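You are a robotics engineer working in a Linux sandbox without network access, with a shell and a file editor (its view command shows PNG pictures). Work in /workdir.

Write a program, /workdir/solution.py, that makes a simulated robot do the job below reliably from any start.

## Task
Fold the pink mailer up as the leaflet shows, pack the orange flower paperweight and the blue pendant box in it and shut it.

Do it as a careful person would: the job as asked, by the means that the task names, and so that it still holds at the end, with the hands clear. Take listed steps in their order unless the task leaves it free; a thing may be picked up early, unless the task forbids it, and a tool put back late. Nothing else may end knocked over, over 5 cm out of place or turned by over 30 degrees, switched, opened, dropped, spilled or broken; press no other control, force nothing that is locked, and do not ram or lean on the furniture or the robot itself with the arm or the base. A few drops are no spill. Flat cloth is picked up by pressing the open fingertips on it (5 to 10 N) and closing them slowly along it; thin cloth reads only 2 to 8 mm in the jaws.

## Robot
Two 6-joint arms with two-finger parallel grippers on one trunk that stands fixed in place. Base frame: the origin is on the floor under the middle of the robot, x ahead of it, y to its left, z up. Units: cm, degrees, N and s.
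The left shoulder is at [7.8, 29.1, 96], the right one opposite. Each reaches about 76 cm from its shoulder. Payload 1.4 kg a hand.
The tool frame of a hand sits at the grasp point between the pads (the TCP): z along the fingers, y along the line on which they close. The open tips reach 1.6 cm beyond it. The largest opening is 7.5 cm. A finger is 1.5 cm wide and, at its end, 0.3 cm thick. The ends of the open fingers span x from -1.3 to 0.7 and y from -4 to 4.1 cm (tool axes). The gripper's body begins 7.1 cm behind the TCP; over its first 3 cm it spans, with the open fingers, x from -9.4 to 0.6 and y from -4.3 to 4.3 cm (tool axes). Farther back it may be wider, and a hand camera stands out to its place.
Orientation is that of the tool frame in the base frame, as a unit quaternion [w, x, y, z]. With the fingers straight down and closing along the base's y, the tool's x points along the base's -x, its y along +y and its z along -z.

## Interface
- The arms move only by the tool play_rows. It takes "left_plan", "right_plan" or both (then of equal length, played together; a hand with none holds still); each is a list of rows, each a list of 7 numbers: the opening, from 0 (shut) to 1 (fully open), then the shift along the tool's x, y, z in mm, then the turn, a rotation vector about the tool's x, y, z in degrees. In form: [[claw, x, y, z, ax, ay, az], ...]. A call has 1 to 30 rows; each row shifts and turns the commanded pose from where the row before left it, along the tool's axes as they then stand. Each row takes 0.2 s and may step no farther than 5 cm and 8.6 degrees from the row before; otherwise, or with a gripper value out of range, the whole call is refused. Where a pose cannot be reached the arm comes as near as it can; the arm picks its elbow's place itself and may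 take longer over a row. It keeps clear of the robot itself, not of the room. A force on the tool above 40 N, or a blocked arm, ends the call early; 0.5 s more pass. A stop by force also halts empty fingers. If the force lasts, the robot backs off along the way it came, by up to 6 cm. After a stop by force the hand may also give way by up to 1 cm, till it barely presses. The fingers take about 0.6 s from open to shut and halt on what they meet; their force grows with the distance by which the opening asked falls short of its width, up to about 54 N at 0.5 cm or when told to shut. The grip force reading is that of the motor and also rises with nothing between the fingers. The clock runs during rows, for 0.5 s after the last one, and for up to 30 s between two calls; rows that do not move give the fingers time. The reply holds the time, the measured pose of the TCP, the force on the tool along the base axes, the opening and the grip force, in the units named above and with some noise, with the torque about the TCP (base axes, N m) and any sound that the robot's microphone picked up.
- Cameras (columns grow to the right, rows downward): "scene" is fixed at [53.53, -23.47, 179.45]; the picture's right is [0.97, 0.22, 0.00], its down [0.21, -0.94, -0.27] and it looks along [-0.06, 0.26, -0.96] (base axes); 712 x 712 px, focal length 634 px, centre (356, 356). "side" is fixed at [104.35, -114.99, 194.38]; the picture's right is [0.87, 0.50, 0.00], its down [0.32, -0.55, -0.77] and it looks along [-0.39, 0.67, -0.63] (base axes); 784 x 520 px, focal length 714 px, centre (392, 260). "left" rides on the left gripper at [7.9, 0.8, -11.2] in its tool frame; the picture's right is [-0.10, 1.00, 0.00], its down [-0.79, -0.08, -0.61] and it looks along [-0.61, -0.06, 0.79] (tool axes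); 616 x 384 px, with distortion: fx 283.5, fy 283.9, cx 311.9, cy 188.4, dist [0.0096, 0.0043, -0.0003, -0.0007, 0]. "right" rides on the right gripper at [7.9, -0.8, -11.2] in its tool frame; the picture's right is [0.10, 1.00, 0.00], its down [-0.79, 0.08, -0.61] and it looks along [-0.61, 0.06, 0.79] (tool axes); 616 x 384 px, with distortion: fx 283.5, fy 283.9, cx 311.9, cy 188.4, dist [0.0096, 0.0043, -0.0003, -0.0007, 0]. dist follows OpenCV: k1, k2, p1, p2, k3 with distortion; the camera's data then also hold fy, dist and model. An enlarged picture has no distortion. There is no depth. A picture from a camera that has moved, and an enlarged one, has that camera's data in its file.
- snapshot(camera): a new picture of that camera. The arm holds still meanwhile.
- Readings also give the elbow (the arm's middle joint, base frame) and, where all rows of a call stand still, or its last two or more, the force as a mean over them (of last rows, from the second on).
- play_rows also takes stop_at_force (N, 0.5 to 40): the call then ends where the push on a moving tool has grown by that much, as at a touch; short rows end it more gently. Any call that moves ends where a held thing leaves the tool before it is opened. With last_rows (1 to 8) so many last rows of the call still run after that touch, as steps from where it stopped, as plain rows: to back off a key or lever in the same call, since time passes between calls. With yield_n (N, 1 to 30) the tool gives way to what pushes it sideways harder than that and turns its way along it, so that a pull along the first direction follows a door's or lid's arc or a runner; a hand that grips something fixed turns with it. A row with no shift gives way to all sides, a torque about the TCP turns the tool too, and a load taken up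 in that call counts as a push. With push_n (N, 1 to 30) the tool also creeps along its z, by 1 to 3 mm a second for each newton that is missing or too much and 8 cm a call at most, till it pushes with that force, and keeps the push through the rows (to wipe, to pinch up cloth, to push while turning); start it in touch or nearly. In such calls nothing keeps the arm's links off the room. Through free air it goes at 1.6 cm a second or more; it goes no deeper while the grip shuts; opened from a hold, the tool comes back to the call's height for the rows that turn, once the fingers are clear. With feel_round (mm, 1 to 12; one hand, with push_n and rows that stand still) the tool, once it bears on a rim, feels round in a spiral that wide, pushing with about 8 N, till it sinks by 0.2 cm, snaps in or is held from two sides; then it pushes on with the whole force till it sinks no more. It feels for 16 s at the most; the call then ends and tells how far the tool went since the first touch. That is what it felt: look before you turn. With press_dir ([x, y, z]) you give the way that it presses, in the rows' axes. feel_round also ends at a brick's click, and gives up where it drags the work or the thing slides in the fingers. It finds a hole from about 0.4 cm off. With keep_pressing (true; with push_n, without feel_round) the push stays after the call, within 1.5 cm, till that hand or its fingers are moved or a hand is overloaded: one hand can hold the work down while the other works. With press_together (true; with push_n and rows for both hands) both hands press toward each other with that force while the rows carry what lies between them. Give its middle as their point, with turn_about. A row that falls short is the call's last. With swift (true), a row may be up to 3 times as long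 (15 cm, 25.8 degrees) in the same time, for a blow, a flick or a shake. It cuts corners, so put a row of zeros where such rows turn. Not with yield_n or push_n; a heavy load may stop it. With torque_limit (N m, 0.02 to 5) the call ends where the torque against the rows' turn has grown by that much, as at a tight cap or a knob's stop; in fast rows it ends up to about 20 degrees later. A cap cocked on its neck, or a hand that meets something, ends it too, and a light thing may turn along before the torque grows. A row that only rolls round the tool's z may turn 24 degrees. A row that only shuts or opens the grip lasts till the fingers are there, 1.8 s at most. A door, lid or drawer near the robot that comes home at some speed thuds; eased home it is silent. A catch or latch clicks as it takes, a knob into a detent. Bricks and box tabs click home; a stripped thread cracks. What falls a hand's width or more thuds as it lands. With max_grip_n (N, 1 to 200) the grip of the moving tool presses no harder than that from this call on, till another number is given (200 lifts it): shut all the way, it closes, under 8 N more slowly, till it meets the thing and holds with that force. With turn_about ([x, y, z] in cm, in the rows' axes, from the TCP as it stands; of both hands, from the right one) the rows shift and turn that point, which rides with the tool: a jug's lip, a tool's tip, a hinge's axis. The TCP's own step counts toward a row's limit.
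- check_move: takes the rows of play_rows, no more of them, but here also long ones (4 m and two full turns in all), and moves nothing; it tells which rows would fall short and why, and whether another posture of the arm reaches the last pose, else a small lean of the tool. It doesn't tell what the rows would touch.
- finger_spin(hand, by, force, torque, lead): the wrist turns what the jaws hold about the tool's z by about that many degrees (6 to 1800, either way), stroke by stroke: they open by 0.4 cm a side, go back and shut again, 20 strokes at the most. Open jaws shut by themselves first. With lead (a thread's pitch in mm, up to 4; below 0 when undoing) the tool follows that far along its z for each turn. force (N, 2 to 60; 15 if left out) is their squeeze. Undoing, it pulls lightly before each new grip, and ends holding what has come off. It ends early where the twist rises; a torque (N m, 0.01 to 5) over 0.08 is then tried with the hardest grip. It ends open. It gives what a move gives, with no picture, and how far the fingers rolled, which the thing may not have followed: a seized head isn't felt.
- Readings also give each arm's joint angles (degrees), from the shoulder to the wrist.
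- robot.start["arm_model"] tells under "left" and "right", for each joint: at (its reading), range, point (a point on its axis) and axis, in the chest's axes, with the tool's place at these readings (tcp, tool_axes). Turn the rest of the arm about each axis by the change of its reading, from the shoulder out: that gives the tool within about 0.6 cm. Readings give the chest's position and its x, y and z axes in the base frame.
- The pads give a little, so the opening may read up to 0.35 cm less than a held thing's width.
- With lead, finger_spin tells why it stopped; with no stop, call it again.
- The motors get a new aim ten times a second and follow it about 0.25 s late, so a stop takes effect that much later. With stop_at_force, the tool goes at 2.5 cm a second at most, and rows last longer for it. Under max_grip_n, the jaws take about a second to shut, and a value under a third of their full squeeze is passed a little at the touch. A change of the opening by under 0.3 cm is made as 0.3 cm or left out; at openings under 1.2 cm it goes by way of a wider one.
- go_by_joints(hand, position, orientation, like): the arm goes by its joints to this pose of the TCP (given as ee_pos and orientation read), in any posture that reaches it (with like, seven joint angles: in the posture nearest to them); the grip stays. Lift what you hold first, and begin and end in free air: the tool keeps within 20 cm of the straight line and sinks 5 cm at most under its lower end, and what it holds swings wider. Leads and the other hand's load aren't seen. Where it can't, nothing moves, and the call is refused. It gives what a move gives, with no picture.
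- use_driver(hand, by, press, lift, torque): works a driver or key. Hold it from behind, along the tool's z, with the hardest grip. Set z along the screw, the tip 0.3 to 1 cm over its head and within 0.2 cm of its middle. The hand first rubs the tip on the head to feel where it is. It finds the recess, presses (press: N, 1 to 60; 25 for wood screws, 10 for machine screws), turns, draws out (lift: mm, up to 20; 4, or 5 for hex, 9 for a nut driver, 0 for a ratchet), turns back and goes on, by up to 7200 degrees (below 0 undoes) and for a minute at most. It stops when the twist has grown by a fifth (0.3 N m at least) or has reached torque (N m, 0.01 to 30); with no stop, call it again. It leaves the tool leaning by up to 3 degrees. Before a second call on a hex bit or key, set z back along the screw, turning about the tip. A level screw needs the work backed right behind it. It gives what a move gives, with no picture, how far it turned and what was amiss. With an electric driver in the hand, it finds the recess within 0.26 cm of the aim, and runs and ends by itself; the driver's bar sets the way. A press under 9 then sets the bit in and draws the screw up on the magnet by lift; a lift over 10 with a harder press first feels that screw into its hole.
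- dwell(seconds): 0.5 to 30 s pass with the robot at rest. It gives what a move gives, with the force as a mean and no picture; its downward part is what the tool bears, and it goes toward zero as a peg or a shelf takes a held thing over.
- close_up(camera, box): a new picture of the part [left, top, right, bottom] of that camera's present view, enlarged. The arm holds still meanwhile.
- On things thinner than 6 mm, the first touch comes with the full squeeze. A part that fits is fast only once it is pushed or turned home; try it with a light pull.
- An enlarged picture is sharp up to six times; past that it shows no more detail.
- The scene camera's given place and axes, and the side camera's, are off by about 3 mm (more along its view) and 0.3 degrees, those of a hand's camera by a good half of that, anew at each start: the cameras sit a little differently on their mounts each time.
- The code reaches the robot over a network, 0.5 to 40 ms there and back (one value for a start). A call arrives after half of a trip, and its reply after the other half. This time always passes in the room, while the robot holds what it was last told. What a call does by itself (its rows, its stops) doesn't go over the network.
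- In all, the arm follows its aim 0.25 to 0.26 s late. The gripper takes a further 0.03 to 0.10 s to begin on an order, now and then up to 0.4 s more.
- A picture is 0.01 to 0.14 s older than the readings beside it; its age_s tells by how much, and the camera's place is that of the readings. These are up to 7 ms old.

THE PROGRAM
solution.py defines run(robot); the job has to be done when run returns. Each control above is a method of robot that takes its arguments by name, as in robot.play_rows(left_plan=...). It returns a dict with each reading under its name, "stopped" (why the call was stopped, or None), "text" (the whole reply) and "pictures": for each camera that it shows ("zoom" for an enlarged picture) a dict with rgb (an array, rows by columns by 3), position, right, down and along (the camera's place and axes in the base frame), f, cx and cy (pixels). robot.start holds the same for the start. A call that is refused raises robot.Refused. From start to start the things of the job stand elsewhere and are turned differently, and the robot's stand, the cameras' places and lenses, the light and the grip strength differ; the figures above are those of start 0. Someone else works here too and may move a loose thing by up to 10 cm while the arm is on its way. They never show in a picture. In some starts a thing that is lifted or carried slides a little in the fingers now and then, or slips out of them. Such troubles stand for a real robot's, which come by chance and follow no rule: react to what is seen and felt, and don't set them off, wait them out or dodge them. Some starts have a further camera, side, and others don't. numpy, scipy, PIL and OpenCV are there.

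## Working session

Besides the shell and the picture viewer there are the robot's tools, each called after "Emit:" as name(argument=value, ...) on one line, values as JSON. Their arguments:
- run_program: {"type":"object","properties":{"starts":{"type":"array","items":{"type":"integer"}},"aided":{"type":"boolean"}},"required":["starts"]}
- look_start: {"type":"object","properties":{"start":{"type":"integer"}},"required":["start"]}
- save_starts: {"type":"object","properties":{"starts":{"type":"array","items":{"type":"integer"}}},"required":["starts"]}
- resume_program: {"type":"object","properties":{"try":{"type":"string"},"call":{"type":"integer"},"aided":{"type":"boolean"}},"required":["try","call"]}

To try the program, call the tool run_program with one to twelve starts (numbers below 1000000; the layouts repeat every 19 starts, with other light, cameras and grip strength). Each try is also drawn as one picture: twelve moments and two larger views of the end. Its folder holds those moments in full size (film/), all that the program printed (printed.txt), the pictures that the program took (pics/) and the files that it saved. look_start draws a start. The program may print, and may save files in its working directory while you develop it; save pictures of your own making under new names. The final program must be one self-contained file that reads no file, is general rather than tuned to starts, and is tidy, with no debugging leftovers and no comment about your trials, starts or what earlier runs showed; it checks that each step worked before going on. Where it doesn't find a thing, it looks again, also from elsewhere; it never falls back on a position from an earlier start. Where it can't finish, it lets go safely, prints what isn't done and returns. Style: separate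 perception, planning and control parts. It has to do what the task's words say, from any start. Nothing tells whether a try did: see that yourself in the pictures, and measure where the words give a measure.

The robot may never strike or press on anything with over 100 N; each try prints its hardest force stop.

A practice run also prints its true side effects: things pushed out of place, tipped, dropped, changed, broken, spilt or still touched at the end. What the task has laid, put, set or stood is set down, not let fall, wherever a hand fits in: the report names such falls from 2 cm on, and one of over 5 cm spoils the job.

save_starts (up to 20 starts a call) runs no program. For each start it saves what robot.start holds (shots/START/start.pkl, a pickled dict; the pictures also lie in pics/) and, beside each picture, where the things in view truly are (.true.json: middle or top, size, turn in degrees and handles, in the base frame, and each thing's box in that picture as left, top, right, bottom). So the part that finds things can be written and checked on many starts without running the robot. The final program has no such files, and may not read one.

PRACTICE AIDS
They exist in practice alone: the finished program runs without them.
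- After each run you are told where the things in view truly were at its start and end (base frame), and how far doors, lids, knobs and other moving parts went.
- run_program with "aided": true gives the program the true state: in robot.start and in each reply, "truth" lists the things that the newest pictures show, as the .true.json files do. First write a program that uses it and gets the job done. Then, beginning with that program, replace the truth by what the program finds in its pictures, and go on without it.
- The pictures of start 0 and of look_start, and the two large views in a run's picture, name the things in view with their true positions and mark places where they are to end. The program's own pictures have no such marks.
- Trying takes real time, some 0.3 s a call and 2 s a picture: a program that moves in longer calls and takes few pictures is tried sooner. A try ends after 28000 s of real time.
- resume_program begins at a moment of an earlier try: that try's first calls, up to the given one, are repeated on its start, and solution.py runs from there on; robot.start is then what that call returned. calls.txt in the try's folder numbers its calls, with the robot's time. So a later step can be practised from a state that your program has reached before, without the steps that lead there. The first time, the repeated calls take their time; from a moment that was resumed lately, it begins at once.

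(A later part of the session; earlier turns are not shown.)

Emit:
run_program(starts=[21,34,24,33,19,22], aided=true)

```text
start 21: the program ran to its end; ended at 25 s after 15 calls; force stops 0; side effects: none; picture: runs/088_start21/film.png
truly, at the start (base frame, cm): pink mailer middle [32.1, 16.1, 74.1], turned -15.0 degrees; orange flower paperweight middle [55.0, -10.1, 76.2], turned -26.0 degrees; pink mailer inside top [32.2, 16.5, 74.3], turned -15.0 degrees; blue pendant box middle [59.6, -0.7, 76.1], turned -21.0 degrees; pink mailer left outer wall middle [21.0, 19.0, 74.1], turned to -0.0 degrees (shut 90.0, open 0.0); pink mailer back wall middle [34.1, 23.7, 74.1], turned to -0.0 degrees (shut 90.0, open 0.0); pink mailer front wall middle [30.1, 8.6, 74.1], turned to 0.0 degrees (shut 90.0, open 0.0); pink mailer left back ear middle [23.7, 26.3, 74.1], turned to 0.0 degrees (shut 90.0, open 0.0); pink mailer left front ear middle [19.8, 11.4, 74.1], turned to -0.0 degrees (shut 90.0, open 0.0); pink mailer left wall top middle [18.1, 19.8, 74.1], turned to -0.0 degrees (shut 90.0, open 0.0); pink mailer left inner wall middle [15.3, 20.6, 74.1], turned to -0.0 degrees (shut 90.0, open 0.0); pink mailer right outer wall middle [43.2, 13.2, 74.1], turned to -0.0 degrees (shut 90.0, open 0.0); pink mailer lid middle [36.1, 31.0, 74.1], turned to -0.0 degrees (shut 90.0, open 0.0); pink mailer right back ear middle [44.4, 20.8, 74.1], turned to 0.0 degrees (shut 90.0, open 0.0); pink mailer right front ear middle [40.5, 6.0, 74.1], turned to -0.0 degrees (shut 90.0, open 0.0); pink mailer left lid wing middle [26.8, 33.6, 74.1], turned to 0.0 degrees (shut 90.0, open 0.0)
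truly, at the end (base frame, cm): pink mailer middle [32.1, 16.1, 74.1], turned -15.0 degrees; orange flower paperweight middle [55.0, -10.1, 76.2], turned -26.0 degrees; pink mailer inside top [32.2, 16.5, 74.3], turned -15.0 degrees; blue pendant box middle [59.6, -0.7, 76.1], turned -21.0 degrees; pink mailer left back ear middle [23.7, 26.3, 74.1], turned to 0.0 degrees (shut 90.0, open 0.0); pink mailer left outer wall middle [21.0, 19.0, 74.1], turned to -0.0 degrees (shut 90.0, open 0.0); pink mailer left wall top middle [18.1, 19.8, 74.1], turned to -0.0 degrees (shut 90.0, open 0.0); pink mailer left inner wall middle [15.3, 20.6, 74.1], turned to -0.0 degrees (shut 90.0, open 0.0); pink mailer back wall middle [34.1, 23.7, 74.1], turned to -0.0 degrees (shut 90.0, open 0.0); pink mailer left lid wing middle [26.8, 33.6, 74.1], turned to 0.0 degrees (shut 90.0, open 0.0); pink mailer left front ear middle [19.8, 11.4, 74.1], turned to -0.0 degrees (shut 90.0, open 0.0); pink mailer lid middle [36.1, 31.0, 74.1], turned to -0.0 degrees (shut 90.0, open 0.0); pink mailer front wall middle [30.1, 8.6, 74.1], turned to 0.0 degrees (shut 90.0, open 0.0); pink mailer tuck flap middle [37.9, 38.1, 74.1], turned to -0.0 degrees (shut 90.0, open 0.0); pink mailer right back ear middle [44.4, 20.8, 74.1], turned to 0.0 degrees (shut 90.0, open 0.0); pink mailer right outer wall middle [43.2, 13.2, 74.1], turned to -0.0 degrees (shut 90.0, open 0.0)
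truly, parts that move: pink mailer left outer wall turns from 90 (shut) to 0 (open) degrees: -0 at the start, -0 to -0 on the way, -0 at the end; pink mailer back wall turns from 90 (shut) to 0 (open) degrees: -0 at the start, -0 to -0 on the way, -0 at the end; pink mailer front wall turns from 90 (shut) to 0 (open) degrees: 0 at the start, 0 to 0 on the way, 0 at the end; pink mailer left back ear turns from 90 (shut) to 0 (open) degrees: 0 at the start, 0 to 0 on the way, 0 at the end; pink mailer left front ear turns from 90 (shut) to 0 (open) degrees: -0 at the start, -0 to -0 on the way, -0 at the end; pink mailer left wall top turns from 90 (shut) to 0 (open) degrees: -0 at the start, -0 to -0 on the way, -0 at the end; pink mailer left inner wall turns from 90 (shut) to 0 (open) degrees: -0 at the start, -0 to -0 on the way, -0 at the end; pink mailer right outer wall turns from 90 (shut) to 0 (open) degrees: -0 at the start, -0 to -0 on the way, -0 at the end
STAGE find the things
TEXT 15 ["left hand out of reach, approached as far as the arm can: row 14 (row 14: the arm would meet the robot's body; short by 0.7 cm and 7.0 degrees)"]
STUCK an arm fell short

start 34: the program ran to its end; ended at 1236 s after 598 calls; force stops 0; side effects: none; picture: runs/088_start34/film.png
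truly, at the start (base frame, cm): pink mailer middle [30.5, 13.3, 74.1], turned -18.0 degrees; orange flower paperweight middle [49.9, -14.7, 76.2], turned 39.0 degrees; pink mailer inside top [30.6, 13.7, 74.3], turned -18.0 degrees; blue pendant box middle [43.3, -6.6, 76.1], turned 44.0 degrees; pink mailer back wall middle [32.9, 20.7, 74.1], turned to -0.0 degrees (shut 90.0, open 0.0); pink mailer right back ear middle [43.1, 17.3, 74.1], turned to 0.0 degrees (shut 90.0, open 0.0); pink mailer lid middle [35.2, 28.0, 74.1], turned to -0.0 degrees (shut 90.0, open 0.0); pink mailer right outer wall middle [41.4, 9.8, 74.1], turned to -0.0 degrees (shut 90.0, open 0.0); pink mailer right lid wing middle [44.4, 25.1, 74.1], turned to 0.0 degrees (shut 90.0, open 0.0); pink mailer left back ear middle [22.6, 23.9, 74.1], turned to 0.0 degrees (shut 90.0, open 0.0); pink mailer right wall top middle [44.3, 8.9, 74.1], turned to -0.0 degrees (shut 90.0, open 0.0); pink mailer front wall middle [28.1, 5.9, 74.1], turned to 0.0 degrees (shut 90.0, open 0.0); pink mailer left lid wing middle [26.1, 31.0, 74.1], turned to 0.0 degrees (shut 90.0, open 0.0); pink mailer left outer wall middle [19.5, 16.8, 74.1], turned to -0.0 degrees (shut 90.0, open 0.0); pink mailer right inner wall middle [47.1, 8.0, 74.1], turned to -0.0 degrees (shut 90.0, open 0.0); pink mailer right front ear middle [38.4, 2.7, 74.1], turned to -0.0 degrees (shut 90.0, open 0.0)
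truly, at the end (base frame, cm): pink mailer middle [32.7, 22.6, 74.1], turned -83.0 degrees; orange flower paperweight middle [50.0, -14.9, 76.2], turned 40.0 degrees; pink mailer inside top [33.1, 22.7, 74.3], turned -83.0 degrees; blue pendant box middle [43.3, -6.9, 76.1], turned 45.0 degrees; pink mailer left front ear middle [28.7, 30.3, 76.8], turned to 99.3 degrees (shut 90.0, open 0.0); pink mailer left lid wing middle [44.7, 33.8, 80.6], turned to 0.0 degrees (shut 90.0, open 0.0); pink mailer lid middle [45.8, 24.2, 80.6], turned to -1.3 degrees (shut 90.0, open 0.0); pink mailer front wall middle [27.5, 22.0, 76.8], turned to 86.8 degrees (shut 90.0, open 0.0); pink mailer left back ear middle [38.4, 34.1, 75.7], turned to 0.1 degrees (shut 90.0, open 0.0); pink mailer tuck flap middle [51.5, 25.0, 85.0], turned to -0.9 degrees (shut 90.0, open 0.0); pink mailer left inner wall middle [30.6, 39.7, 75.1], turned to 21.6 degrees (shut 90.0, open 0.0); pink mailer left outer wall middle [31.3, 34.0, 74.2], turned to 0.0 degrees (shut 90.0, open 0.0); pink mailer left wall top middle [30.9, 37.0, 74.2], turned to 0.0 degrees (shut 90.0, open 0.0); pink mailer back wall middle [39.9, 23.5, 75.8], turned to 39.2 degrees (shut 90.0, open 0.0); pink mailer right front ear middle [30.6, 14.3, 76.8], turned to 102.8 degrees (shut 90.0, open 0.0); mailer leaflet middle [56.2, 37.8, 87.3], turned -60.0 degrees
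truly, parts that move: pink mailer back wall turns from 90 (shut) to 0 (open) degrees: -0 at the start, -0.4 to 83.1 on the way, 39.2 at the end; pink mailer right back ear turns from 90 (shut) to 0 (open) degrees: 0 at the start, 0 to 53.5 on the way, 29.2 at the end; pink mailer lid turns from 90 (shut) to 0 (open) degrees: -0 at the start, -1.3 to 0.3 on the way, -1.3 at the end; pink mailer right outer wall turns from 90 (shut) to 0 (open) degrees: -0 at the start, -0.1 to 1.5 on the way, 0 at the end; pink mailer right lid wing turns from 90 (shut) to 0 (open) degrees: 0 at the start, 0 to 0.2 on the way, 0.2 at the end; pink mailer left back ear turns from 90 (shut) to 0 (open) degrees: 0 at the start, 0 to 0.1 on the way, 0.1 at the end; pink mailer right wall top turns from 90 (shut) to 0 (open) degrees: -0 at the start, -0.1 to 0.5 on the way, -0 at the end; pink mailer front wall turns from 90 (shut) to 0 (open) degrees: 0 at the start, 0 to 158.6 on the way, 86.8 at the end
 32.84  22.76 -82.72] FW=88 BW=39 L=-2 RFE=104 RBE=29 ROW=1 RWT=-1 RIW=20 RLW=2 LFE=100 LOW=2 LWT=3 LIW=21 LLW=2 cpu 2.3
TRUE [ 33.1  22.7 -83. ] FW=87 BW=40 L=-1 RFE=103 RBE=29 RIW=20 LFE=99 LIW=22 | err [-0.26  0.06  0.28] 
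MARK 549  stage 4 t 0 real 1981
STEP fold in the left back ear call 549
   find_place [ 33  23 -66] cpu 3.6
  move to [ 33  23 -66]
   plan_move (array([ 33.,  23., -66.]), 'left', np.float64(0.1), [array([-3.  , -5.27,  3.3 ])]) cpu 0.3
   in_place [-0.   -0.01  0.02] 0.85 346
Trying to fold in the left back ear: the left hand missed the card
LOOK [ 32.25  22.68 -82.51] FW=86 BW=39 L=-2 RFE=104 RBE=30 RIW=20 RLW=1 LFE=100 LOW=2 LWT=3 LIW=21 LLW=2 cpu 5.4
TRUE [ 32.5  22.6 -83. ] FW=85 BW=39 L=-1 RFE=103 RBE=29 RIW=20 LFE=99 LIW=22 | err [-0.25  0.08  0.49] LWT=3
MARK 562  stage 4 t 0 real 2014
STEP fold in the left back ear call 562
   find_place [ 33  23 -74] cpu 3.8
  move to [ 33  23 -74]
   plan_move (array([ 33.,  23., -74.]), 'left', np.float64(0.1), [array([-3.  , -5.37,  3.29])]) cpu 0.3
Trying to fold in the left back ear: the left hand missed the card
LOOK [ 32.47  22.72 -82.73] FW=87 BW=39 L=-2 TF=1 RFE=104 RBE=29 RIW=20 RLW=2 LFE=100 LOW=2 LWT=3 LIW=21 LLW=2 cpu 2.5
TRUE [ 32.7  22.6 -83. ] FW=86 BW=39 L=-1 RFE=103 RBE=29 RIW=20 LFE=99 LIW=22 | err [-0.23  0.12  0.27] LWT=3
MARK 574  stage 4 t 0 real 2041
STEP fold in the left back ear call 574
   find_place [ 33  23 -66] cpu 3.7
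  move to [ 33  23 -66]
   plan_move (array([ 33.,  23., -66.]), 'left', np.float64(0.1), [array([-3.  , -5.32,  3.3 ])]) cpu 0.3
Trying to fold in the left back ear: the left hand missed the card
LOOK [ 32.44  22.69 -82.94] FW=87 BW=39 L=-2 RFE=104 RBE=29 RIW=21 RLW=1 LFE=100 LOW=2 LWT=3 LIW=21 LLW=2 cpu 2.4
TRUE [ 32.7  22.6 -83. ] FW=86 BW=39 L=-1 RFE=103 RBE=29 RIW=20 LFE=99 LIW=22 | err [-0.26  0.09  0.06] LWT=3
MARK 586  stage 4 t 0 real 2068
STEP fold in the left back ear call 586
   find_place [ 33  23 -74] cpu 3.8
  move to [ 33  23 -74]
   plan_move (array([ 33.,  23., -74.]), 'left', np.float64(0.1), [array([-3. , -5.3,  3.3])]) cpu 0.3
Trying to fold in the left back ear: the left hand missed the card
LOOK [ 32.49  22.69 -82.9 ] FW=88 BW=39 L=-2 RFE=104 RBE=29 RIW=20 RLW=1 LFE=100 LOW=2 LWT=3 LIW=21 LLW=1 cpu 2.3
TRUE [ 32.7  22.6 -83. ] FW=87 BW=39 L=-1 RFE=103 RBE=29 RIW=20 LFE=99 LIW=22 | err [-0.21  0.09  0.1 ] LWT=3
MARK 598  stage 4 t 0 real 2094
STUCK failed to fold in the left back ear

start 24: the program ran to its end; ended at 430 s after 200 calls; force stops 0; side effects: none; picture: runs/088_start24/film.png
truly, at the start (base frame, cm): pink mailer middle [34.5, 20.2, 74.2], turned -128.0 degrees; orange flower paperweight middle [35.7, -9.7, 76.2], turned -130.0 degrees; pink mailer inside top [34.8, 19.9, 74.3], turned -128.0 degrees; blue pendant box middle [43.7, -16.5, 76.1], turned -125.0 degrees; pink mailer front wall middle [28.3, 24.9, 74.2], turned to -0.0 degrees (shut 90.0, open 0.0); pink mailer left front ear middle [35.0, 33.4, 74.2], turned to -0.0 degrees (shut 90.0, open 0.0); pink mailer left outer wall middle [41.5, 29.3, 74.2], turned to 0.0 degrees (shut 90.0, open 0.0); pink mailer right front ear middle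 [21.9, 16.4, 74.2], turned to -0.0 degrees (shut 90.0, open 0.0); pink mailer back wall middle [40.7, 15.4, 74.2], turned to 0.0 degrees (shut 90.0, open 0.0); pink mailer right outer wall middle [27.5, 11.1, 74.2], turned to -0.0 degrees (shut 90.0, open 0.0); pink mailer left wall top middle [43.3, 31.7, 74.2], turned to 0.0 degrees (shut 90.0, open 0.0); pink mailer left back ear middle [47.1, 24.0, 74.1], turned to 0.0 degrees (shut 90.0, open 0.0); pink mailer right wall top middle [25.7, 8.7, 74.2], turned to -0.0 degrees (shut 90.0, open 0.0); pink mailer left inner wall middle [45.1, 34.0, 74.2], turned to 0.0 degrees (shut 90.0, open 0.0); pink mailer right back ear middle [34.0, 7.0, 74.2], turned to -0.0 degrees (shut 90.0, open 0.0); pink mailer right inner wall middle [23.9, 6.4, 74.2], turned to -0.0 degrees (shut 90.0, open 0.0)
truly, at the end (base frame, cm): pink mailer middle [32.4, 19.3, 74.2], turned -129.0 degrees; orange flower paperweight middle [35.7, -9.7, 76.2], turned -130.0 degrees; pink mailer inside top [32.7, 19.1, 74.3], turned -129.0 degrees; blue pendant box middle [43.7, -16.5, 76.1], turned -125.0 degrees; pink mailer left front ear middle [33.8, 31.3, 76.8], turned to -39.1 degrees (shut 90.0, open 0.0); pink mailer front wall middle [28.5, 22.4, 76.8], turned to 94.5 degrees (shut 90.0, open 0.0); pink mailer left outer wall middle [39.6, 28.3, 74.2], turned to 0.0 degrees (shut 90.0, open 0.0); pink mailer left wall top middle [41.5, 30.6, 74.2], turned to -0.0 degrees (shut 90.0, open 0.0); pink mailer left inner wall middle [43.3, 32.9, 74.2], turned to -0.0 degrees (shut 90.0, open 0.0); pink mailer right front ear middle [21.0, 15.3, 76.8], turned to -39.1 degrees (shut 90.0, open 0.0); pink mailer left back ear middle [45.1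, 22.9, 74.2], turned to 0.0 degrees (shut 90.0, open 0.0); pink mailer back wall middle [38.5, 14.4, 74.1], turned to 0.0 degrees (shut 90.0, open 0.0); purple gift board middle [40.3, -13.6, 74.5], turned -130.0 degrees; pink mailer right outer wall middle [25.2, 10.4, 74.2], turned to 0.0 degrees (shut 90.0, open 0.0); pink mailer right wall top middle [23.3, 8.0, 74.2], turned to -0.0 degrees (shut 90.0, open 0.0); pink mailer left lid wing middle [50.5, 17.1, 74.2], turned to 0.1 degrees (shut 90.0, open 0.0)
truly, parts that move: pink mailer front wall turns from 90 (shut) to 0 (open) degrees: -0 at the start, -0 to 158.4 on the way, 94.5 at the end; pink mailer left front ear turns from 90 (shut) to 0 (open) degrees: -0 at the start, -70.3 to -0 on the way, -39.1 at the end; pink mailer left outer wall turns from 90 (shut) to 0 (open) degrees: 0 at the start, 0 to 0.1 on the way, 0 at the end; pink mailer right front ear turns from 90 (shut) to 0 (open) degrees: -0 at the start, -70.3 to -0 on the way, -39.1 at the end; pink mailer back wall turns from 90 (shut) to 0 (open) degrees: 0 at the start, 0 to 0 on the way, 0 at the end; pink mailer right outer wall turns from 90 (shut) to 0 (open) degrees: -0 at the start, -0 to 0.1 on the way, 0 at the end; pink mailer left wall top turns from 90 (shut) to 0 (open) degrees: 0 at the start, 0 to 0 on the way, -0 at the end; pink mailer left back ear turns from 90 (shut) to 0 (open) degrees: 0 at the start, 0 to 0 on the way, 0 at the end
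 a back ear: the left hand missed the card
LOOK [  32.12   20.01 -127.5 ] FW=95 BW=-2 L=2 RFE=-40 RBE=-2 ROW=-2 RIW=1 RLW=-1 LFE=-40 LLW=1 cpu 3.4
TRUE [  31.8   19.9 -127. ] FW=94 RFE=-39 LFE=-39 | err [ 0.32  0.11 -0.5 ] 
MARK 151  stage 3 t 0 real 359
STEP raise the edge of a back ear call 151
   find_place [ 35.41  42.61 -34.97] cpu 15.2
  move to [ 35.41  42.61 -34.97]
   plan_move (array([ 32.95,  23.69, -89.52]), 'left', np.float64(0.2), [array([-3.  , -4.88,  3.29])]) cpu 0.3
   in_place [ 0.03  0.02 -0.01] 0.66 405
Trying to raise the edge of a back ear: the left hand missed the card
LOOK [  32.53   19.6  -128.55] FW=95 BW=-2 L=2 TF=-1 RFE=-40 RBE=-2 ROW=-2 RIW=1 RLW=-1 LFE=-40 LBE=-1 LLW=1 cpu 3.7
TRUE [  32.2   19.5 -128. ] FW=94 RFE=-39 LFE=-39 | err [ 0.33  0.1  -0.55] 
MARK 164  stage 3 t 0 real 418
STEP raise the edge of a back ear call 164
   find_place [ 36.08  43.54 -31.46] cpu 15.2
  move to [ 36.08  43.54 -31.46]
   plan_move (array([ 33.47,  23.78, -88.73]), 'left', np.float64(0.2), [array([-3.  , -4.88,  3.29])]) cpu 0.4
Trying to raise the edge of a back ear: the left hand missed the card
LOOK [  32.64   19.51 -128.63] FW=95 BW=-2 L=2 RFE=-40 RBE=-2 ROW=-2 RIW=1 RLW=-1 LFE=-40 LOW=-1 LLW=1 cpu 3.5
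TRUE [  32.3   19.4 -128. ] FW=94 RFE=-39 LFE=-39 | err [ 0.34  0.11 -0.63] 
MARK 176  stage 3 t 0 real 475
STEP raise the edge of a back ear call 176
   find_place [ 35.28  39.95 -43.25] cpu 15.4
  move to [ 35.28  39.95 -43.25]
   plan_move (array([ 33.15,  22.32, -93.66]), 'left', np.float64(0.2), [array([-3.  , -4.88,  3.29])]) cpu 0.3
Trying to raise the edge of a back ear: the left hand missed the card
LOOK [  32.71   19.46 -128.66] FW=95 BW=-2 L=2 TF=-1 RFE=-40 RBE=-2 ROW=-2 RIW=1 RLW=-1 LFE=-40 LBE=-1 LOW=-1 LLW=1 cpu 3.3
TRUE [  32.4   19.4 -129. ] FW=94 RFE=-39 LFE=-39 | err [0.31 0.06 0.34] 
MARK 188  stage 3 t 0 real 539
STEP raise the edge of a back ear call 188
   find_place [ 36.53  43.41 -34.52] cpu 13.4
  move to [ 36.53  43.41 -34.52]
   plan_move (array([ 33.82,  23.81, -90.  ]), 'left', np.float64(0.2), [array([-3.  , -4.87,  3.29])]) cpu 0.3
Trying to raise the edge of a back ear: the left hand missed the card
LOOK [  32.74   19.43 -128.88] FW=95 BW=-2 L=2 TF=-1 RFE=-40 RBE=-2 ROW=-2 RIW=1 RLW=-1 LFE=-40 LBE=-1 LOW=-1 LLW=1 cpu 3.0
TRUE [  32.4   19.3 -129. ] FW=94 RFE=-39 LFE=-39 | err [0.34 0.13 0.12] 
MARK 200  stage 3 t 0 real 591
STUCK failed to raise the edge of a back ear

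start 33: the program ran to its end; ended at 658 s after 260 calls; force stops 1, the hardest at 40 N; side effects: none; picture: runs/088_start33/film.png
truly, at the start (base frame, cm): pink mailer middle [22.6, 9.7, 74.1], turned -50.0 degrees; orange flower paperweight middle [57.6, 11.7, 76.2], turned 161.0 degrees; pink mailer inside top [22.9, 10.0, 74.3], turned -50.0 degrees; blue pendant box middle [54.2, 1.8, 76.1], turned 166.0 degrees; pink mailer lid middle [34.4, 19.6, 74.1], turned to -0.0 degrees (shut 90.0, open 0.0); pink mailer tuck flap middle [40.0, 24.2, 74.1], turned to -0.0 degrees (shut 90.0, open 0.0); pink mailer back wall middle [28.6, 14.7, 74.1], turned to -0.0 degrees (shut 90.0, open 0.0); pink mailer left lid wing middle [28.4, 27.0, 74.1], turned to 0.0 degrees (shut 90.0, open 0.0); pink mailer right lid wing middle [40.6, 12.2, 74.1], turned to 0.0 degrees (shut 90.0, open 0.0); pink mailer left back ear middle [21.6, 22.9, 74.1], turned to 0.0 degrees (shut 90.0, open 0.0); pink mailer right front ear middle [23.5, -3.4, 74.1], turned to -0.0 degrees (shut 90.0, open 0.0); pink mailer right wall top middle [31.8, -1.4, 74.1], turned to 0.0 degrees (shut 90.0, open 0.0); pink mailer right outer wall middle [29.9, 0.9, 74.1], turned to -0.0 degrees (shut 90.0, open 0.0); pink mailer right inner wall middle [33.7, -3.6, 74.1], turned to 0.0 degrees (shut 90.0, open 0.0); pink mailer right back ear middle [35.3, 6.4, 74.1], turned to 0.0 degrees (shut 90.0, open 0.0); pink mailer left outer wall middle [15.2, 18.6, 74.1], turned to -0.0 degrees (shut 90.0, open 0.0)
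truly, at the end (base frame, cm): pink mailer middle [29.7, 17.4, 74.1], turned -33.0 degrees; orange flower paperweight middle [57.6, 11.7, 76.2], turned 161.0 degrees; pink mailer inside top [30.0, 17.7, 74.3], turned -33.0 degrees; blue pendant box middle [54.2, 1.8, 76.1], turned 166.0 degrees; pink mailer left lid wing middle [30.2, 35.6, 74.2], turned to 0.0 degrees (shut 90.0, open 0.0); pink mailer left back ear middle [25.0, 29.7, 74.2], turned to 0.0 degrees (shut 90.0, open 0.0); pink mailer lid middle [38.2, 30.3, 74.2], turned to -0.0 degrees (shut 90.0, open 0.0); pink mailer back wall middle [34.0, 23.9, 74.2], turned to 0.0 degrees (shut 90.0, open 0.0); pink mailer tuck flap middle [42.2, 36.4, 74.2], turned to 0.0 degrees (shut 90.0, open 0.0); pink mailer left outer wall middle [20.1, 23.7, 74.2], turned to 0.1 degrees (shut 90.0, open 0.0); pink mailer left wall top middle [17.6, 25.3, 74.2], turned to -0.0 degrees (shut 90.0, open 0.0); pink mailer left front ear middle [17.6, 17.8, 76.7], turned to -32.9 degrees (shut 90.0, open 0.0); pink mailer front wall middle [27.0, 13.2, 76.8], turned to 92.1 degrees (shut 90.0, open 0.0); pink mailer left inner wall middle [15.2, 26.9, 74.2], turned to -0.0 degrees (shut 90.0, open 0.0); pink mailer right lid wing middle [46.3, 25.1, 74.2], turned to 0.0 degrees (shut 90.0, open 0.0); pink mailer right back ear middle [42.9, 17.9, 74.2], turned to 0.0 degrees (shut 90.0, open 0.0)
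truly, parts that move: pink mailer lid turns from 90 (shut) to 0 (open) degrees: -0 at the start, -0 to -0 on the way, -0 at the end; pink mailer tuck flap turns from 90 (shut) to 0 (open) degrees: -0 at the start, -0 to -0 on the way, 0 at the end; pink mailer back wall turns from 90 (shut) to 0 (open) degrees: -0 at the start, -0.1 to -0 on the way, 0 at the end; pink mailer left lid wing turns from 90 (shut) to 0 (open) degrees: 0 at the start, 0 to 0 on the way, 0 at the end; pink mailer right lid wing turns from 90 (shut) to 0 (open) degrees: 0 at the start, 0 to 0 on the way, 0 at the end; pink mailer left back ear turns from 90 (shut) to 0 (open) degrees: 0 at the start, 0 to 0 on the way, 0 at the end; pink mailer right front ear turns from 90 (shut) to 0 (open) degrees: -0 at the start, -53.8 to -0 on the way, -29.4 at the end; pink mailer right wall top turns from 90 (shut) to 0 (open) degrees: 0 at the start, -0.1 to 0.3 on the way, -0.1 at the end
(array([ 30.14,  19.59, -62.23]), 'left', np.float64(0.1), [array([ 3.  , -4.99,  3.3 ])]) cpu 0.3
   in_place [-0.   -0.   -0.01] 0.85 384
Trying to raise the edge of a back ear: the left hand missed the card
LOOK [ 29.31  17.35 -33.34] FW=93 RFE=-30 RBE=-2 ROW=-2 RWT=2 RLW=-2 LFE=-33 cpu 3.2
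TRUE [ 29.8  17.5 -33. ] FW=93 RFE=-29 LFE=-33 | err [-0.49 -0.15 -0.34] 
MARK 211  stage 3 t 0 real 731
STEP raise the edge of a back ear call 211
   find_place [ 30.14  19.59 -62.23] cpu 80.7
  move to [ 30.14  19.59 -62.23]
   plan_move (array([ 30.14,  19.59, -62.23]), 'left', np.float64(0.1), [array([ 3.  , -4.99,  3.3 ])]) cpu 0.3
   in_place [ 0.    0.   -0.01] 0.84 385
Trying to raise the edge of a back ear: the left hand missed the card
LOOK [ 29.3   17.34 -33.28] FW=93 RFE=-30 RBE=-2 ROW=-2 RWT=1 RLW=-1 LFE=-33 cpu 3.2
TRUE [ 29.8  17.5 -33. ] FW=92 RFE=-29 LFE=-33 | err [-0.5  -0.16 -0.28] 
MARK 224  stage 3 t 0 real 901
STEP raise the edge of a back ear call 224
   find_place [ 30.14  19.59 -62.23] cpu 67.3
  move to [ 30.14  19.59 -62.23]
   plan_move (array([ 30.14,  19.59, -62.23]), 'left', np.float64(0.1), [array([ 3.  , -4.99,  3.3 ])]) cpu 0.3
Trying to raise the edge of a back ear: the left hand missed the card
LOOK [ 29.29  17.32 -33.23] FW=93 RFE=-30 RBE=-2 ROW=-2 RWT=1 RLW=-2 LFE=-33 cpu 3.2
TRUE [ 29.8  17.4 -33. ] FW=92 RFE=-29 LFE=-33 | err [-0.51 -0.08 -0.23] 
MARK 236  stage 3 t 0 real 1056
STEP raise the edge of a back ear call 236
   find_place [ 30.14  19.59 -62.23] cpu 78.2
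  move to [ 30.14  19.59 -62.23]
   plan_move (array([ 30.14,  19.59, -62.23]), 'left', np.float64(0.1), [array([ 3. , -5. ,  3.3])]) cpu 0.3
Trying to raise the edge of a back ear: the left hand missed the card
LOOK [ 29.28  17.32 -33.18] FW=93 RFE=-30 RBE=-2 ROW=-2 RWT=1 RLW=-2 LFE=-33 cpu 2.9
TRUE [ 29.8  17.4 -33. ] FW=92 RFE=-29 LFE=-33 | err [-0.52 -0.08 -0.18] 
MARK 248  stage 3 t 0 real 1188
STEP raise the edge of a back ear call 248
   find_place [ 30.14  19.59 -62.23] cpu 67.5
  move to [ 30.14  19.59 -62.23]
   plan_move (array([ 30.14,  19.59, -62.23]), 'left', np.float64(0.1), [array([ 3. , -5. ,  3.3])]) cpu 0.3
Trying to raise the edge of a back ear: the left hand missed the card
LOOK [ 29.27  17.27 -33.31] FW=92 RFE=-30 RBE=-2 ROW=-2 RWT=1 RLW=-2 LFE=-33 cpu 2.7
TRUE [ 29.7  17.4 -33. ] FW=92 RFE=-29 LFE=-33 | err [-0.43 -0.13 -0.31] 
MARK 260  stage 3 t 0 real 1284
STUCK failed to raise the edge of a back ear

start 19: the program ran to its end; ended at 840 s after 417 calls; force stops 0; side effects: none; picture: runs/088_start19/film.png
truly, at the start (base frame, cm): pink mailer middle [39.1, 13.8, 74.1], turned -58.0 degrees; orange flower paperweight middle [53.4, -9.9, 76.2], turned -124.0 degrees; pink mailer inside top [39.4, 14.0, 74.3], turned -58.0 degrees; blue pendant box middle [62.1, -15.8, 76.1], turned -119.0 degrees; pink mailer left outer wall middle [33.0, 23.5, 74.1], turned to -0.0 degrees (shut 90.0, open 0.0); pink mailer left front ear middle [26.9, 18.8, 74.1], turned to -0.0 degrees (shut 90.0, open 0.0); pink mailer front wall middle [32.5, 9.6, 74.1], turned to 0.0 degrees (shut 90.0, open 0.0); pink mailer left wall top middle [31.4, 26.0, 74.1], turned to -0.0 degrees (shut 90.0, open 0.0); pink mailer left back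 ear middle [39.9, 26.9, 74.1], turned to 0.0 degrees (shut 90.0, open 0.0); pink mailer back wall middle [45.7, 17.9, 74.1], turned to -0.0 degrees (shut 90.0, open 0.0); pink mailer left inner wall middle [29.9, 28.5, 74.1], turned to -0.0 degrees (shut 90.0, open 0.0); pink mailer right outer wall middle [45.2, 4.0, 74.1], turned to -0.0 degrees (shut 90.0, open 0.0); pink mailer right front ear middle [38.2, 0.6, 74.1], turned to -0.0 degrees (shut 90.0, open 0.0); pink mailer left lid wing middle [47.1, 30.1, 74.1], turned to 0.0 degrees (shut 90.0, open 0.0); pink mailer lid middle [52.2, 21.9, 74.1], turned to -0.0 degrees (shut 90.0, open 0.0); pink mailer right back ear middle [51.2, 8.7, 74.1], turned to 0.0 degrees (shut 90.0, open 0.0)
truly, at the end (base frame, cm): pink mailer middle [37.0, 16.7, 74.2], turned -100.0 degrees; orange flower paperweight middle [53.4, -9.9, 76.2], turned -124.0 degrees; pink mailer inside top [37.4, 16.6, 74.3], turned -100.0 degrees; blue pendant box middle [62.1, -15.8, 76.1], turned -119.0 degrees; pink mailer left front ear middle [35.4, 25.5, 76.7], turned to 91.4 degrees (shut 90.0, open 0.0); pink mailer left inner wall middle [39.9, 33.7, 75.1], turned to 20.8 degrees (shut 90.0, open 0.0); pink mailer front wall middle [31.8, 17.6, 76.8], turned to 87.9 degrees (shut 90.0, open 0.0); pink mailer left wall top middle [39.4, 31.0, 74.2], turned to -0.0 degrees (shut 90.0, open 0.0); pink mailer left outer wall middle [38.9, 28.0, 74.2], turned to -0.0 degrees (shut 90.0, open 0.0); pink mailer left back ear middle [44.5, 24.0, 77.3], turned to 91.6 degrees (shut 90.0, open 0.0); pink mailer left lid wing middle [52.5, 23.8, 79.4], turned to 0.3 degrees (shut 90.0, open 0.0); pink mailer right front ear middle [32.6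, 8.9, 76.7], turned to 92.2 degrees (shut 90.0, open 0.0); pink mailer back wall middle [44.3, 15.5, 75.5], turned to 30.5 degrees (shut 90.0, open 0.0); pink mailer lid middle [50.9, 14.4, 79.3], turned to -0.6 degrees (shut 90.0, open 0.0); pink mailer tuck flap middle [57.1, 13.3, 82.9], turned to -0.0 degrees (shut 90.0, open 0.0); mailer leaflet middle [61.1, 44.1, 87.3], turned -34.0 degrees
truly, parts that move: pink mailer left outer wall turns from 90 (shut) to 0 (open) degrees: -0 at the start, -0.1 to 1.3 on the way, -0 at the end; pink mailer left front ear turns from 90 (shut) to 0 (open) degrees: -0 at the start, -67.9 to 155.3 on the way, 91.4 at the end; pink mailer front wall turns from 90 (shut) to 0 (open) degrees: 0 at the start, 0 to 157.6 on the way, 87.9 at the end; pink mailer left wall top turns from 90 (shut) to 0 (open) degrees: -0 at the start, -0 to 1.1 on the way, -0 at the end; pink mailer left back ear turns from 90 (shut) to 0 (open) degrees: 0 at the start, 0 to 153.7 on the way, 91.6 at the end; pink mailer back wall turns from 90 (shut) to 0 (open) degrees: -0 at the start, -0.1 to 67.6 on the way, 30.5 at the end; pink mailer left inner wall turns from 90 (shut) to 0 (open) degrees: -0 at the start, -0.1 to 46.9 on the way, 20.8 at the end; pink mailer right outer wall turns from 90 (shut) to 0 (open) degrees: -0 at the start, -0.1 to 1.3 on the way, 0 at the end
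99 -98.53] FW=88 BW=31 L=-1 RFE=93 RBE=-1 ROW=-2 RWT=2 RIW=18 LFE=92 LBE=92 LWT=-2 LIW=23 LLW=1 cpu 2.6
TRUE [ 36.7  16.8 -99. ] FW=87 BW=30 RFE=92 RIW=18 LFE=91 LBE=92 LIW=21 | err [0.17 0.19 0.47] 
MARK 369  stage 4 t 0 real 1002
STEP fold in the right back ear call 369
   find_place [  39    8 -114] cpu 11.1
  move to [  39    8 -114]
   plan_move (array([  39.,    8., -114.]), 'left', np.float64(0.1), [array([-3.  , -5.28,  3.3 ])]) cpu 0.4
   in_place [-0.01 -0.    0.01] 0.85 354
Trying to fold in the right back ear: the left hand missed the card
LOOK [ 36.84  17.01 -98.56] FW=88 BW=31 L=-1 RFE=93 RBE=-2 ROW=-2 RWT=2 RIW=18 LFE=92 LBE=92 LWT=-2 LIW=24 LLW=1 cpu 2.5
TRUE [ 36.7  16.8 -99. ] FW=87 BW=30 RFE=92 RIW=18 LFE=91 LBE=92 LIW=21 | err [0.14 0.21 0.44] 
MARK 382  stage 4 t 0 real 1050
STEP fold in the right back ear call 382
   find_place [  39    8 -114] cpu 12.3
  move to [  39    8 -114]
   plan_move (array([  39.,    8., -114.]), 'left', np.float64(0.1), [array([-3.  , -5.28,  3.3 ])]) cpu 0.4
Trying to fold in the right back ear: the left hand missed the card
LOOK [ 36.75  16.98 -98.83] FW=88 BW=31 L=-1 RFE=93 RBE=-2 ROW=-2 RWT=2 RIW=18 LFE=92 LBE=92 LWT=-2 LIW=24 LLW=1 cpu 2.7
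TRUE [ 36.6  16.8 -99. ] FW=87 BW=30 RFE=92 RIW=18 LFE=91 LBE=92 LIW=21 | err [0.15 0.18 0.17] 
MARK 393  stage 4 t 0 real 1094
STEP fold in the right back ear call 393
   find_place [  39    8 -114] cpu 10.7
  move to [  39    8 -114]
   plan_move (array([  39.,    8., -114.]), 'left', np.float64(0.1), [array([-3.  , -5.28,  3.3 ])]) cpu 0.4
Trying to fold in the right back ear: the left hand missed the card
LOOK [ 36.95  16.94 -98.99] FW=88 BW=31 L=-1 RFE=93 RBE=-2 ROW=-2 RWT=2 RIW=18 LFE=92 LBE=92 LWT=-2 LIW=24 LLW=1 cpu 2.5
TRUE [ 36.8  16.7 -99. ] FW=88 BW=30 RFE=92 RIW=18 LFE=91 LBE=92 LIW=21 | err [0.15 0.24 0.01] LIW=3
MARK 405  stage 4 t 0 real 1133
STEP fold in the right back ear call 405
   find_place [  39    8 -114] cpu 13.5
  move to [  39    8 -114]
   plan_move (array([  39.,    8., -114.]), 'left', np.float64(0.1), [array([-3.  , -5.26,  3.3 ])]) cpu 0.3
Trying to fold in the right back ear: the left hand missed the card
LOOK [ 37.17  16.92 -99.25] FW=88 BW=31 L=-1 RFE=93 RBE=-1 ROW=-1 RWT=2 RIW=17 LFE=92 LBE=92 LWT=-2 LIW=24 cpu 2.5
TRUE [  37.    16.7 -100. ] FW=88 BW=30 RFE=92 RIW=18 LFE=91 LBE=92 LIW=21 | err [0.17 0.22 0.75] LIW=3
MARK 417  stage 4 t 0 real 1174
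STUCK failed to fold in the right back ear

start 22: the program ran to its end; ended at 1019 s after 528 calls; force stops 0; side effects: none; picture: runs/088_start22/film.png
truly, at the start (base frame, cm): pink mailer middle [41.2, 17.9, 74.1], turned -63.0 degrees; orange flower paperweight middle [43.4, -19.4, 76.2], turned -81.0 degrees; pink mailer inside top [41.6, 18.1, 74.3], turned -63.0 degrees; blue pendant box middle [53.8, -17.8, 76.1], turned -76.0 degrees; pink mailer front wall middle [34.3, 14.3, 74.1], turned to 0.0 degrees (shut 90.0, open 0.0); pink mailer left front ear middle [29.5, 23.9, 74.1], turned to -0.0 degrees (shut 90.0, open 0.0); pink mailer left outer wall middle [35.9, 28.1, 74.1], turned to -0.0 degrees (shut 90.0, open 0.0); pink mailer left wall top middle [34.6, 30.8, 74.1], turned to -0.0 degrees (shut 90.0, open 0.0); pink mailer back wall middle [48.2, 21.5, 74.1], turned to -0.0 degrees (shut 90.0, open 0.0); pink mailer right front ear middle [39.3, 4.8, 74.1], turned to -0.0 degrees (shut 90.0, open 0.0); pink mailer left back ear middle [43.1, 30.9, 74.1], turned to 0.0 degrees (shut 90.0, open 0.0); pink mailer right outer wall middle [46.5, 7.7, 74.1], turned to -0.0 degrees (shut 90.0, open 0.0); pink mailer left inner wall middle [33.2, 33.3, 74.1], turned to -0.0 degrees (shut 90.0, open 0.0); pink mailer right wall top middle [47.8, 5.0, 74.1], turned to -0.0 degrees (shut 90.0, open 0.0); pink mailer right back ear middle [52.9, 11.9, 74.1], turned to 0.0 degrees (shut 90.0, open 0.0); pink mailer lid middle [54.9, 25.0, 74.1], turned to -0.0 degrees (shut 90.0, open 0.0)
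truly, at the end (base frame, cm): pink mailer middle [42.9, 14.4, 74.1], turned -82.0 degrees; orange flower paperweight middle [43.4, -19.4, 76.2], turned -81.0 degrees; pink mailer inside top [43.3, 14.5, 74.3], turned -82.0 degrees; blue pendant box middle [53.8, -17.8, 76.1], turned -76.0 degrees; pink mailer left lid wing middle [46.8, 24.7, 84.5], turned to 0.0 degrees (shut 90.0, open 0.0); pink mailer tuck flap middle [48.3, 15.2, 91.7], turned to 0.0 degrees (shut 90.0, open 0.0); pink mailer left front ear middle [38.8, 22.3, 76.7], turned to 91.7 degrees (shut 90.0, open 0.0); pink mailer left inner wall middle [40.4, 31.5, 75.1], turned to 20.9 degrees (shut 90.0, open 0.0); pink mailer left wall top middle [40.8, 28.8, 74.2], turned to -0.2 degrees (shut 90.0, open 0.0); pink mailer lid middle [48.1, 15.2, 84.4], turned to -0.9 degrees (shut 90.0, open 0.0); pink mailer left back ear middle [44.6, 23.4, 76.7], turned to 84.9 degrees (shut 90.0, open 0.0); pink mailer left outer wall middle [41.2, 25.8, 74.2], turned to 0.1 degrees (shut 90.0, open 0.0); pink mailer front wall middle [37.7, 13.7, 76.8], turned to 89.4 degrees (shut 90.0, open 0.0); pink mailer back wall middle [48.0, 15.1, 76.8], turned to 89.5 degrees (shut 90.0, open 0.0); purple gift board middle [49.3, -18.5, 74.5], turned -81.0 degrees; pink mailer right lid wing middle [49.5, 5.7, 84.5], turned to -1.2 degrees (shut 90.0, open 0.0)
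truly, parts that move: pink mailer front wall turns from 90 (shut) to 0 (open) degrees: 0 at the start, 0 to 155.5 on the way, 89.4 at the end; pink mailer left front ear turns from 90 (shut) to 0 (open) degrees: -0 at the start, -60.7 to 156.5 on the way, 91.7 at the end; pink mailer left outer wall turns from 90 (shut) to 0 (open) degrees: -0 at the start, -0.1 to 1.9 on the way, 0.1 at the end; pink mailer left wall top turns from 90 (shut) to 0 (open) degrees: -0 at the start, -0.6 to 1.1 on the way, -0.2 at the end; pink mailer back wall turns from 90 (shut) to 0 (open) degrees: -0 at the start, -0 to 90.1 on the way, 89.5 at the end; pink mailer right front ear turns from 90 (shut) to 0 (open) degrees: -0 at the start, -60.7 to 162.5 on the way, 89.4 at the end; pink mailer left back ear turns from 90 (shut) to 0 (open) degrees: 0 at the start, 0 to 143.1 on the way, 84.9 at the end; pink mailer right outer wall turns from 90 (shut) to 0 (open) degrees: -0 at the start, -0.1 to 91.1 on the way, 89.6 at the end
92 ROW=90 RWT=53 RIW=120 RLW=-2 LFE=94 LBE=86 LWT=-3 LIW=23 cpu 2.9
TRUE [ 43.    8.3 -82. ] FW=89 BW=90 L=-1 RFE=89 RBE=89 ROW=90 RWT=80 RIW=100 RLW=-1 LFE=92 LBE=85 LIW=21 | err [-0.03 -0.14  0.52] RFE=7 RWT=-26 RIW=21
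MARK 467  stage 5 t 0 real 1181
  plan left 15
   in_place [-0.01  0.    0.02] 0.92 317
Trying to roll in the left side: the right hand missed the card
LOOK [ 42.97   8.22 -81.53] FW=89 BW=90 L=-2 RFE=96 RBE=92 ROW=90 RWT=54 RIW=120 RLW=-2 LFE=94 LBE=86 LWT=-3 LIW=24 cpu 10.2
TRUE [ 43.    8.4 -82. ] FW=89 BW=90 L=-1 RFE=90 RBE=89 ROW=90 RWT=79 RIW=100 RLW=-1 LFE=92 LBE=85 LIW=21 | err [-0.03 -0.18  0.47] RFE=6 RWT=-25 RIW=20
MARK 480  stage 5 t 0 real 1209
STEP roll in the left side call 480
  plan left 15
Trying to roll in the left side: the right hand missed the card
LOOK [ 42.96   8.28 -81.58] FW=89 BW=90 L=-2 RFE=96 RBE=92 ROW=90 RWT=55 RIW=120 RLW=-2 LFE=94 LBE=86 LWT=-3 LIW=23 cpu 10.2
TRUE [ 43.    8.4 -82. ] FW=89 BW=90 L=-1 RFE=89 RBE=89 ROW=90 RWT=79 RIW=100 RLW=-1 LFE=92 LBE=85 LIW=21 | err [-0.04 -0.12  0.42] RFE=7 RWT=-25 RIW=20
MARK 492  stage 5 t 0 real 1238
STEP roll in the left side call 492
   find_place [ 43  14 -82] cpu 0.6
  move to [ 43  14 -82]
   plan_move (array([ 43.,  14., -82.]), 'left', np.float64(0.1), [array([ 3.  , -5.19,  3.3 ])]) cpu 0.3
LOOK [ 42.91  13.94 -81.72] FW=90 BW=90 L=-2 RFE=80 RBE=92 ROW=90 RWT=55 RIW=120 RLW=-2 LFE=94 LBE=86 LWT=-3 LIW=23 cpu 3.1
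TRUE [ 42.9  14.1 -82. ] FW=89 BW=90 RFE=89 RBE=89 ROW=90 RWT=79 RIW=100 RLW=-1 LFE=92 LBE=85 LIW=21 | err [ 0.01 -0.16  0.28] RFE=-10 RWT=-25 RIW=20
MARK 504  stage 5 t 0 real 1261
  plan left 17
Trying to roll in the left side: the right hand missed the card
LOOK [ 42.88  14.1  -81.79] FW=90 BW=90 L=-1 RFE=80 RBE=92 ROW=90 RWT=55 RIW=120 RLW=-2 LFE=94 LBE=86 LWT=-1 LIW=21 cpu 9.2
TRUE [ 42.9  14.3 -82. ] FW=89 BW=90 RFE=89 RBE=89 ROW=90 RWT=79 RIW=100 RLW=-1 LFE=92 LBE=85 LIW=21 | err [-0.02 -0.2   0.21] RFE=-9 RWT=-25 RIW=20
MARK 516  stage 5 t 0 real 1287
STEP roll in the left side call 516
  plan left 17
Trying to roll in the left side: the right hand missed the card
LOOK [ 42.88  14.24 -81.83] FW=90 BW=90 L=-1 RFE=80 RBE=92 ROW=90 RWT=55 RIW=120 RLW=-2 LFE=94 LBE=86 LWT=-1 LIW=21 cpu 9.0
TRUE [ 42.9  14.4 -82. ] FW=89 BW=90 RFE=89 RBE=89 ROW=90 RWT=79 RIW=100 RLW=-1 LFE=92 LBE=85 LIW=21 | err [-0.02 -0.16  0.17] RFE=-10 RWT=-24 RIW=20
MARK 528  stage 5 t 0 real 1313
STUCK failed to roll in the left side
```

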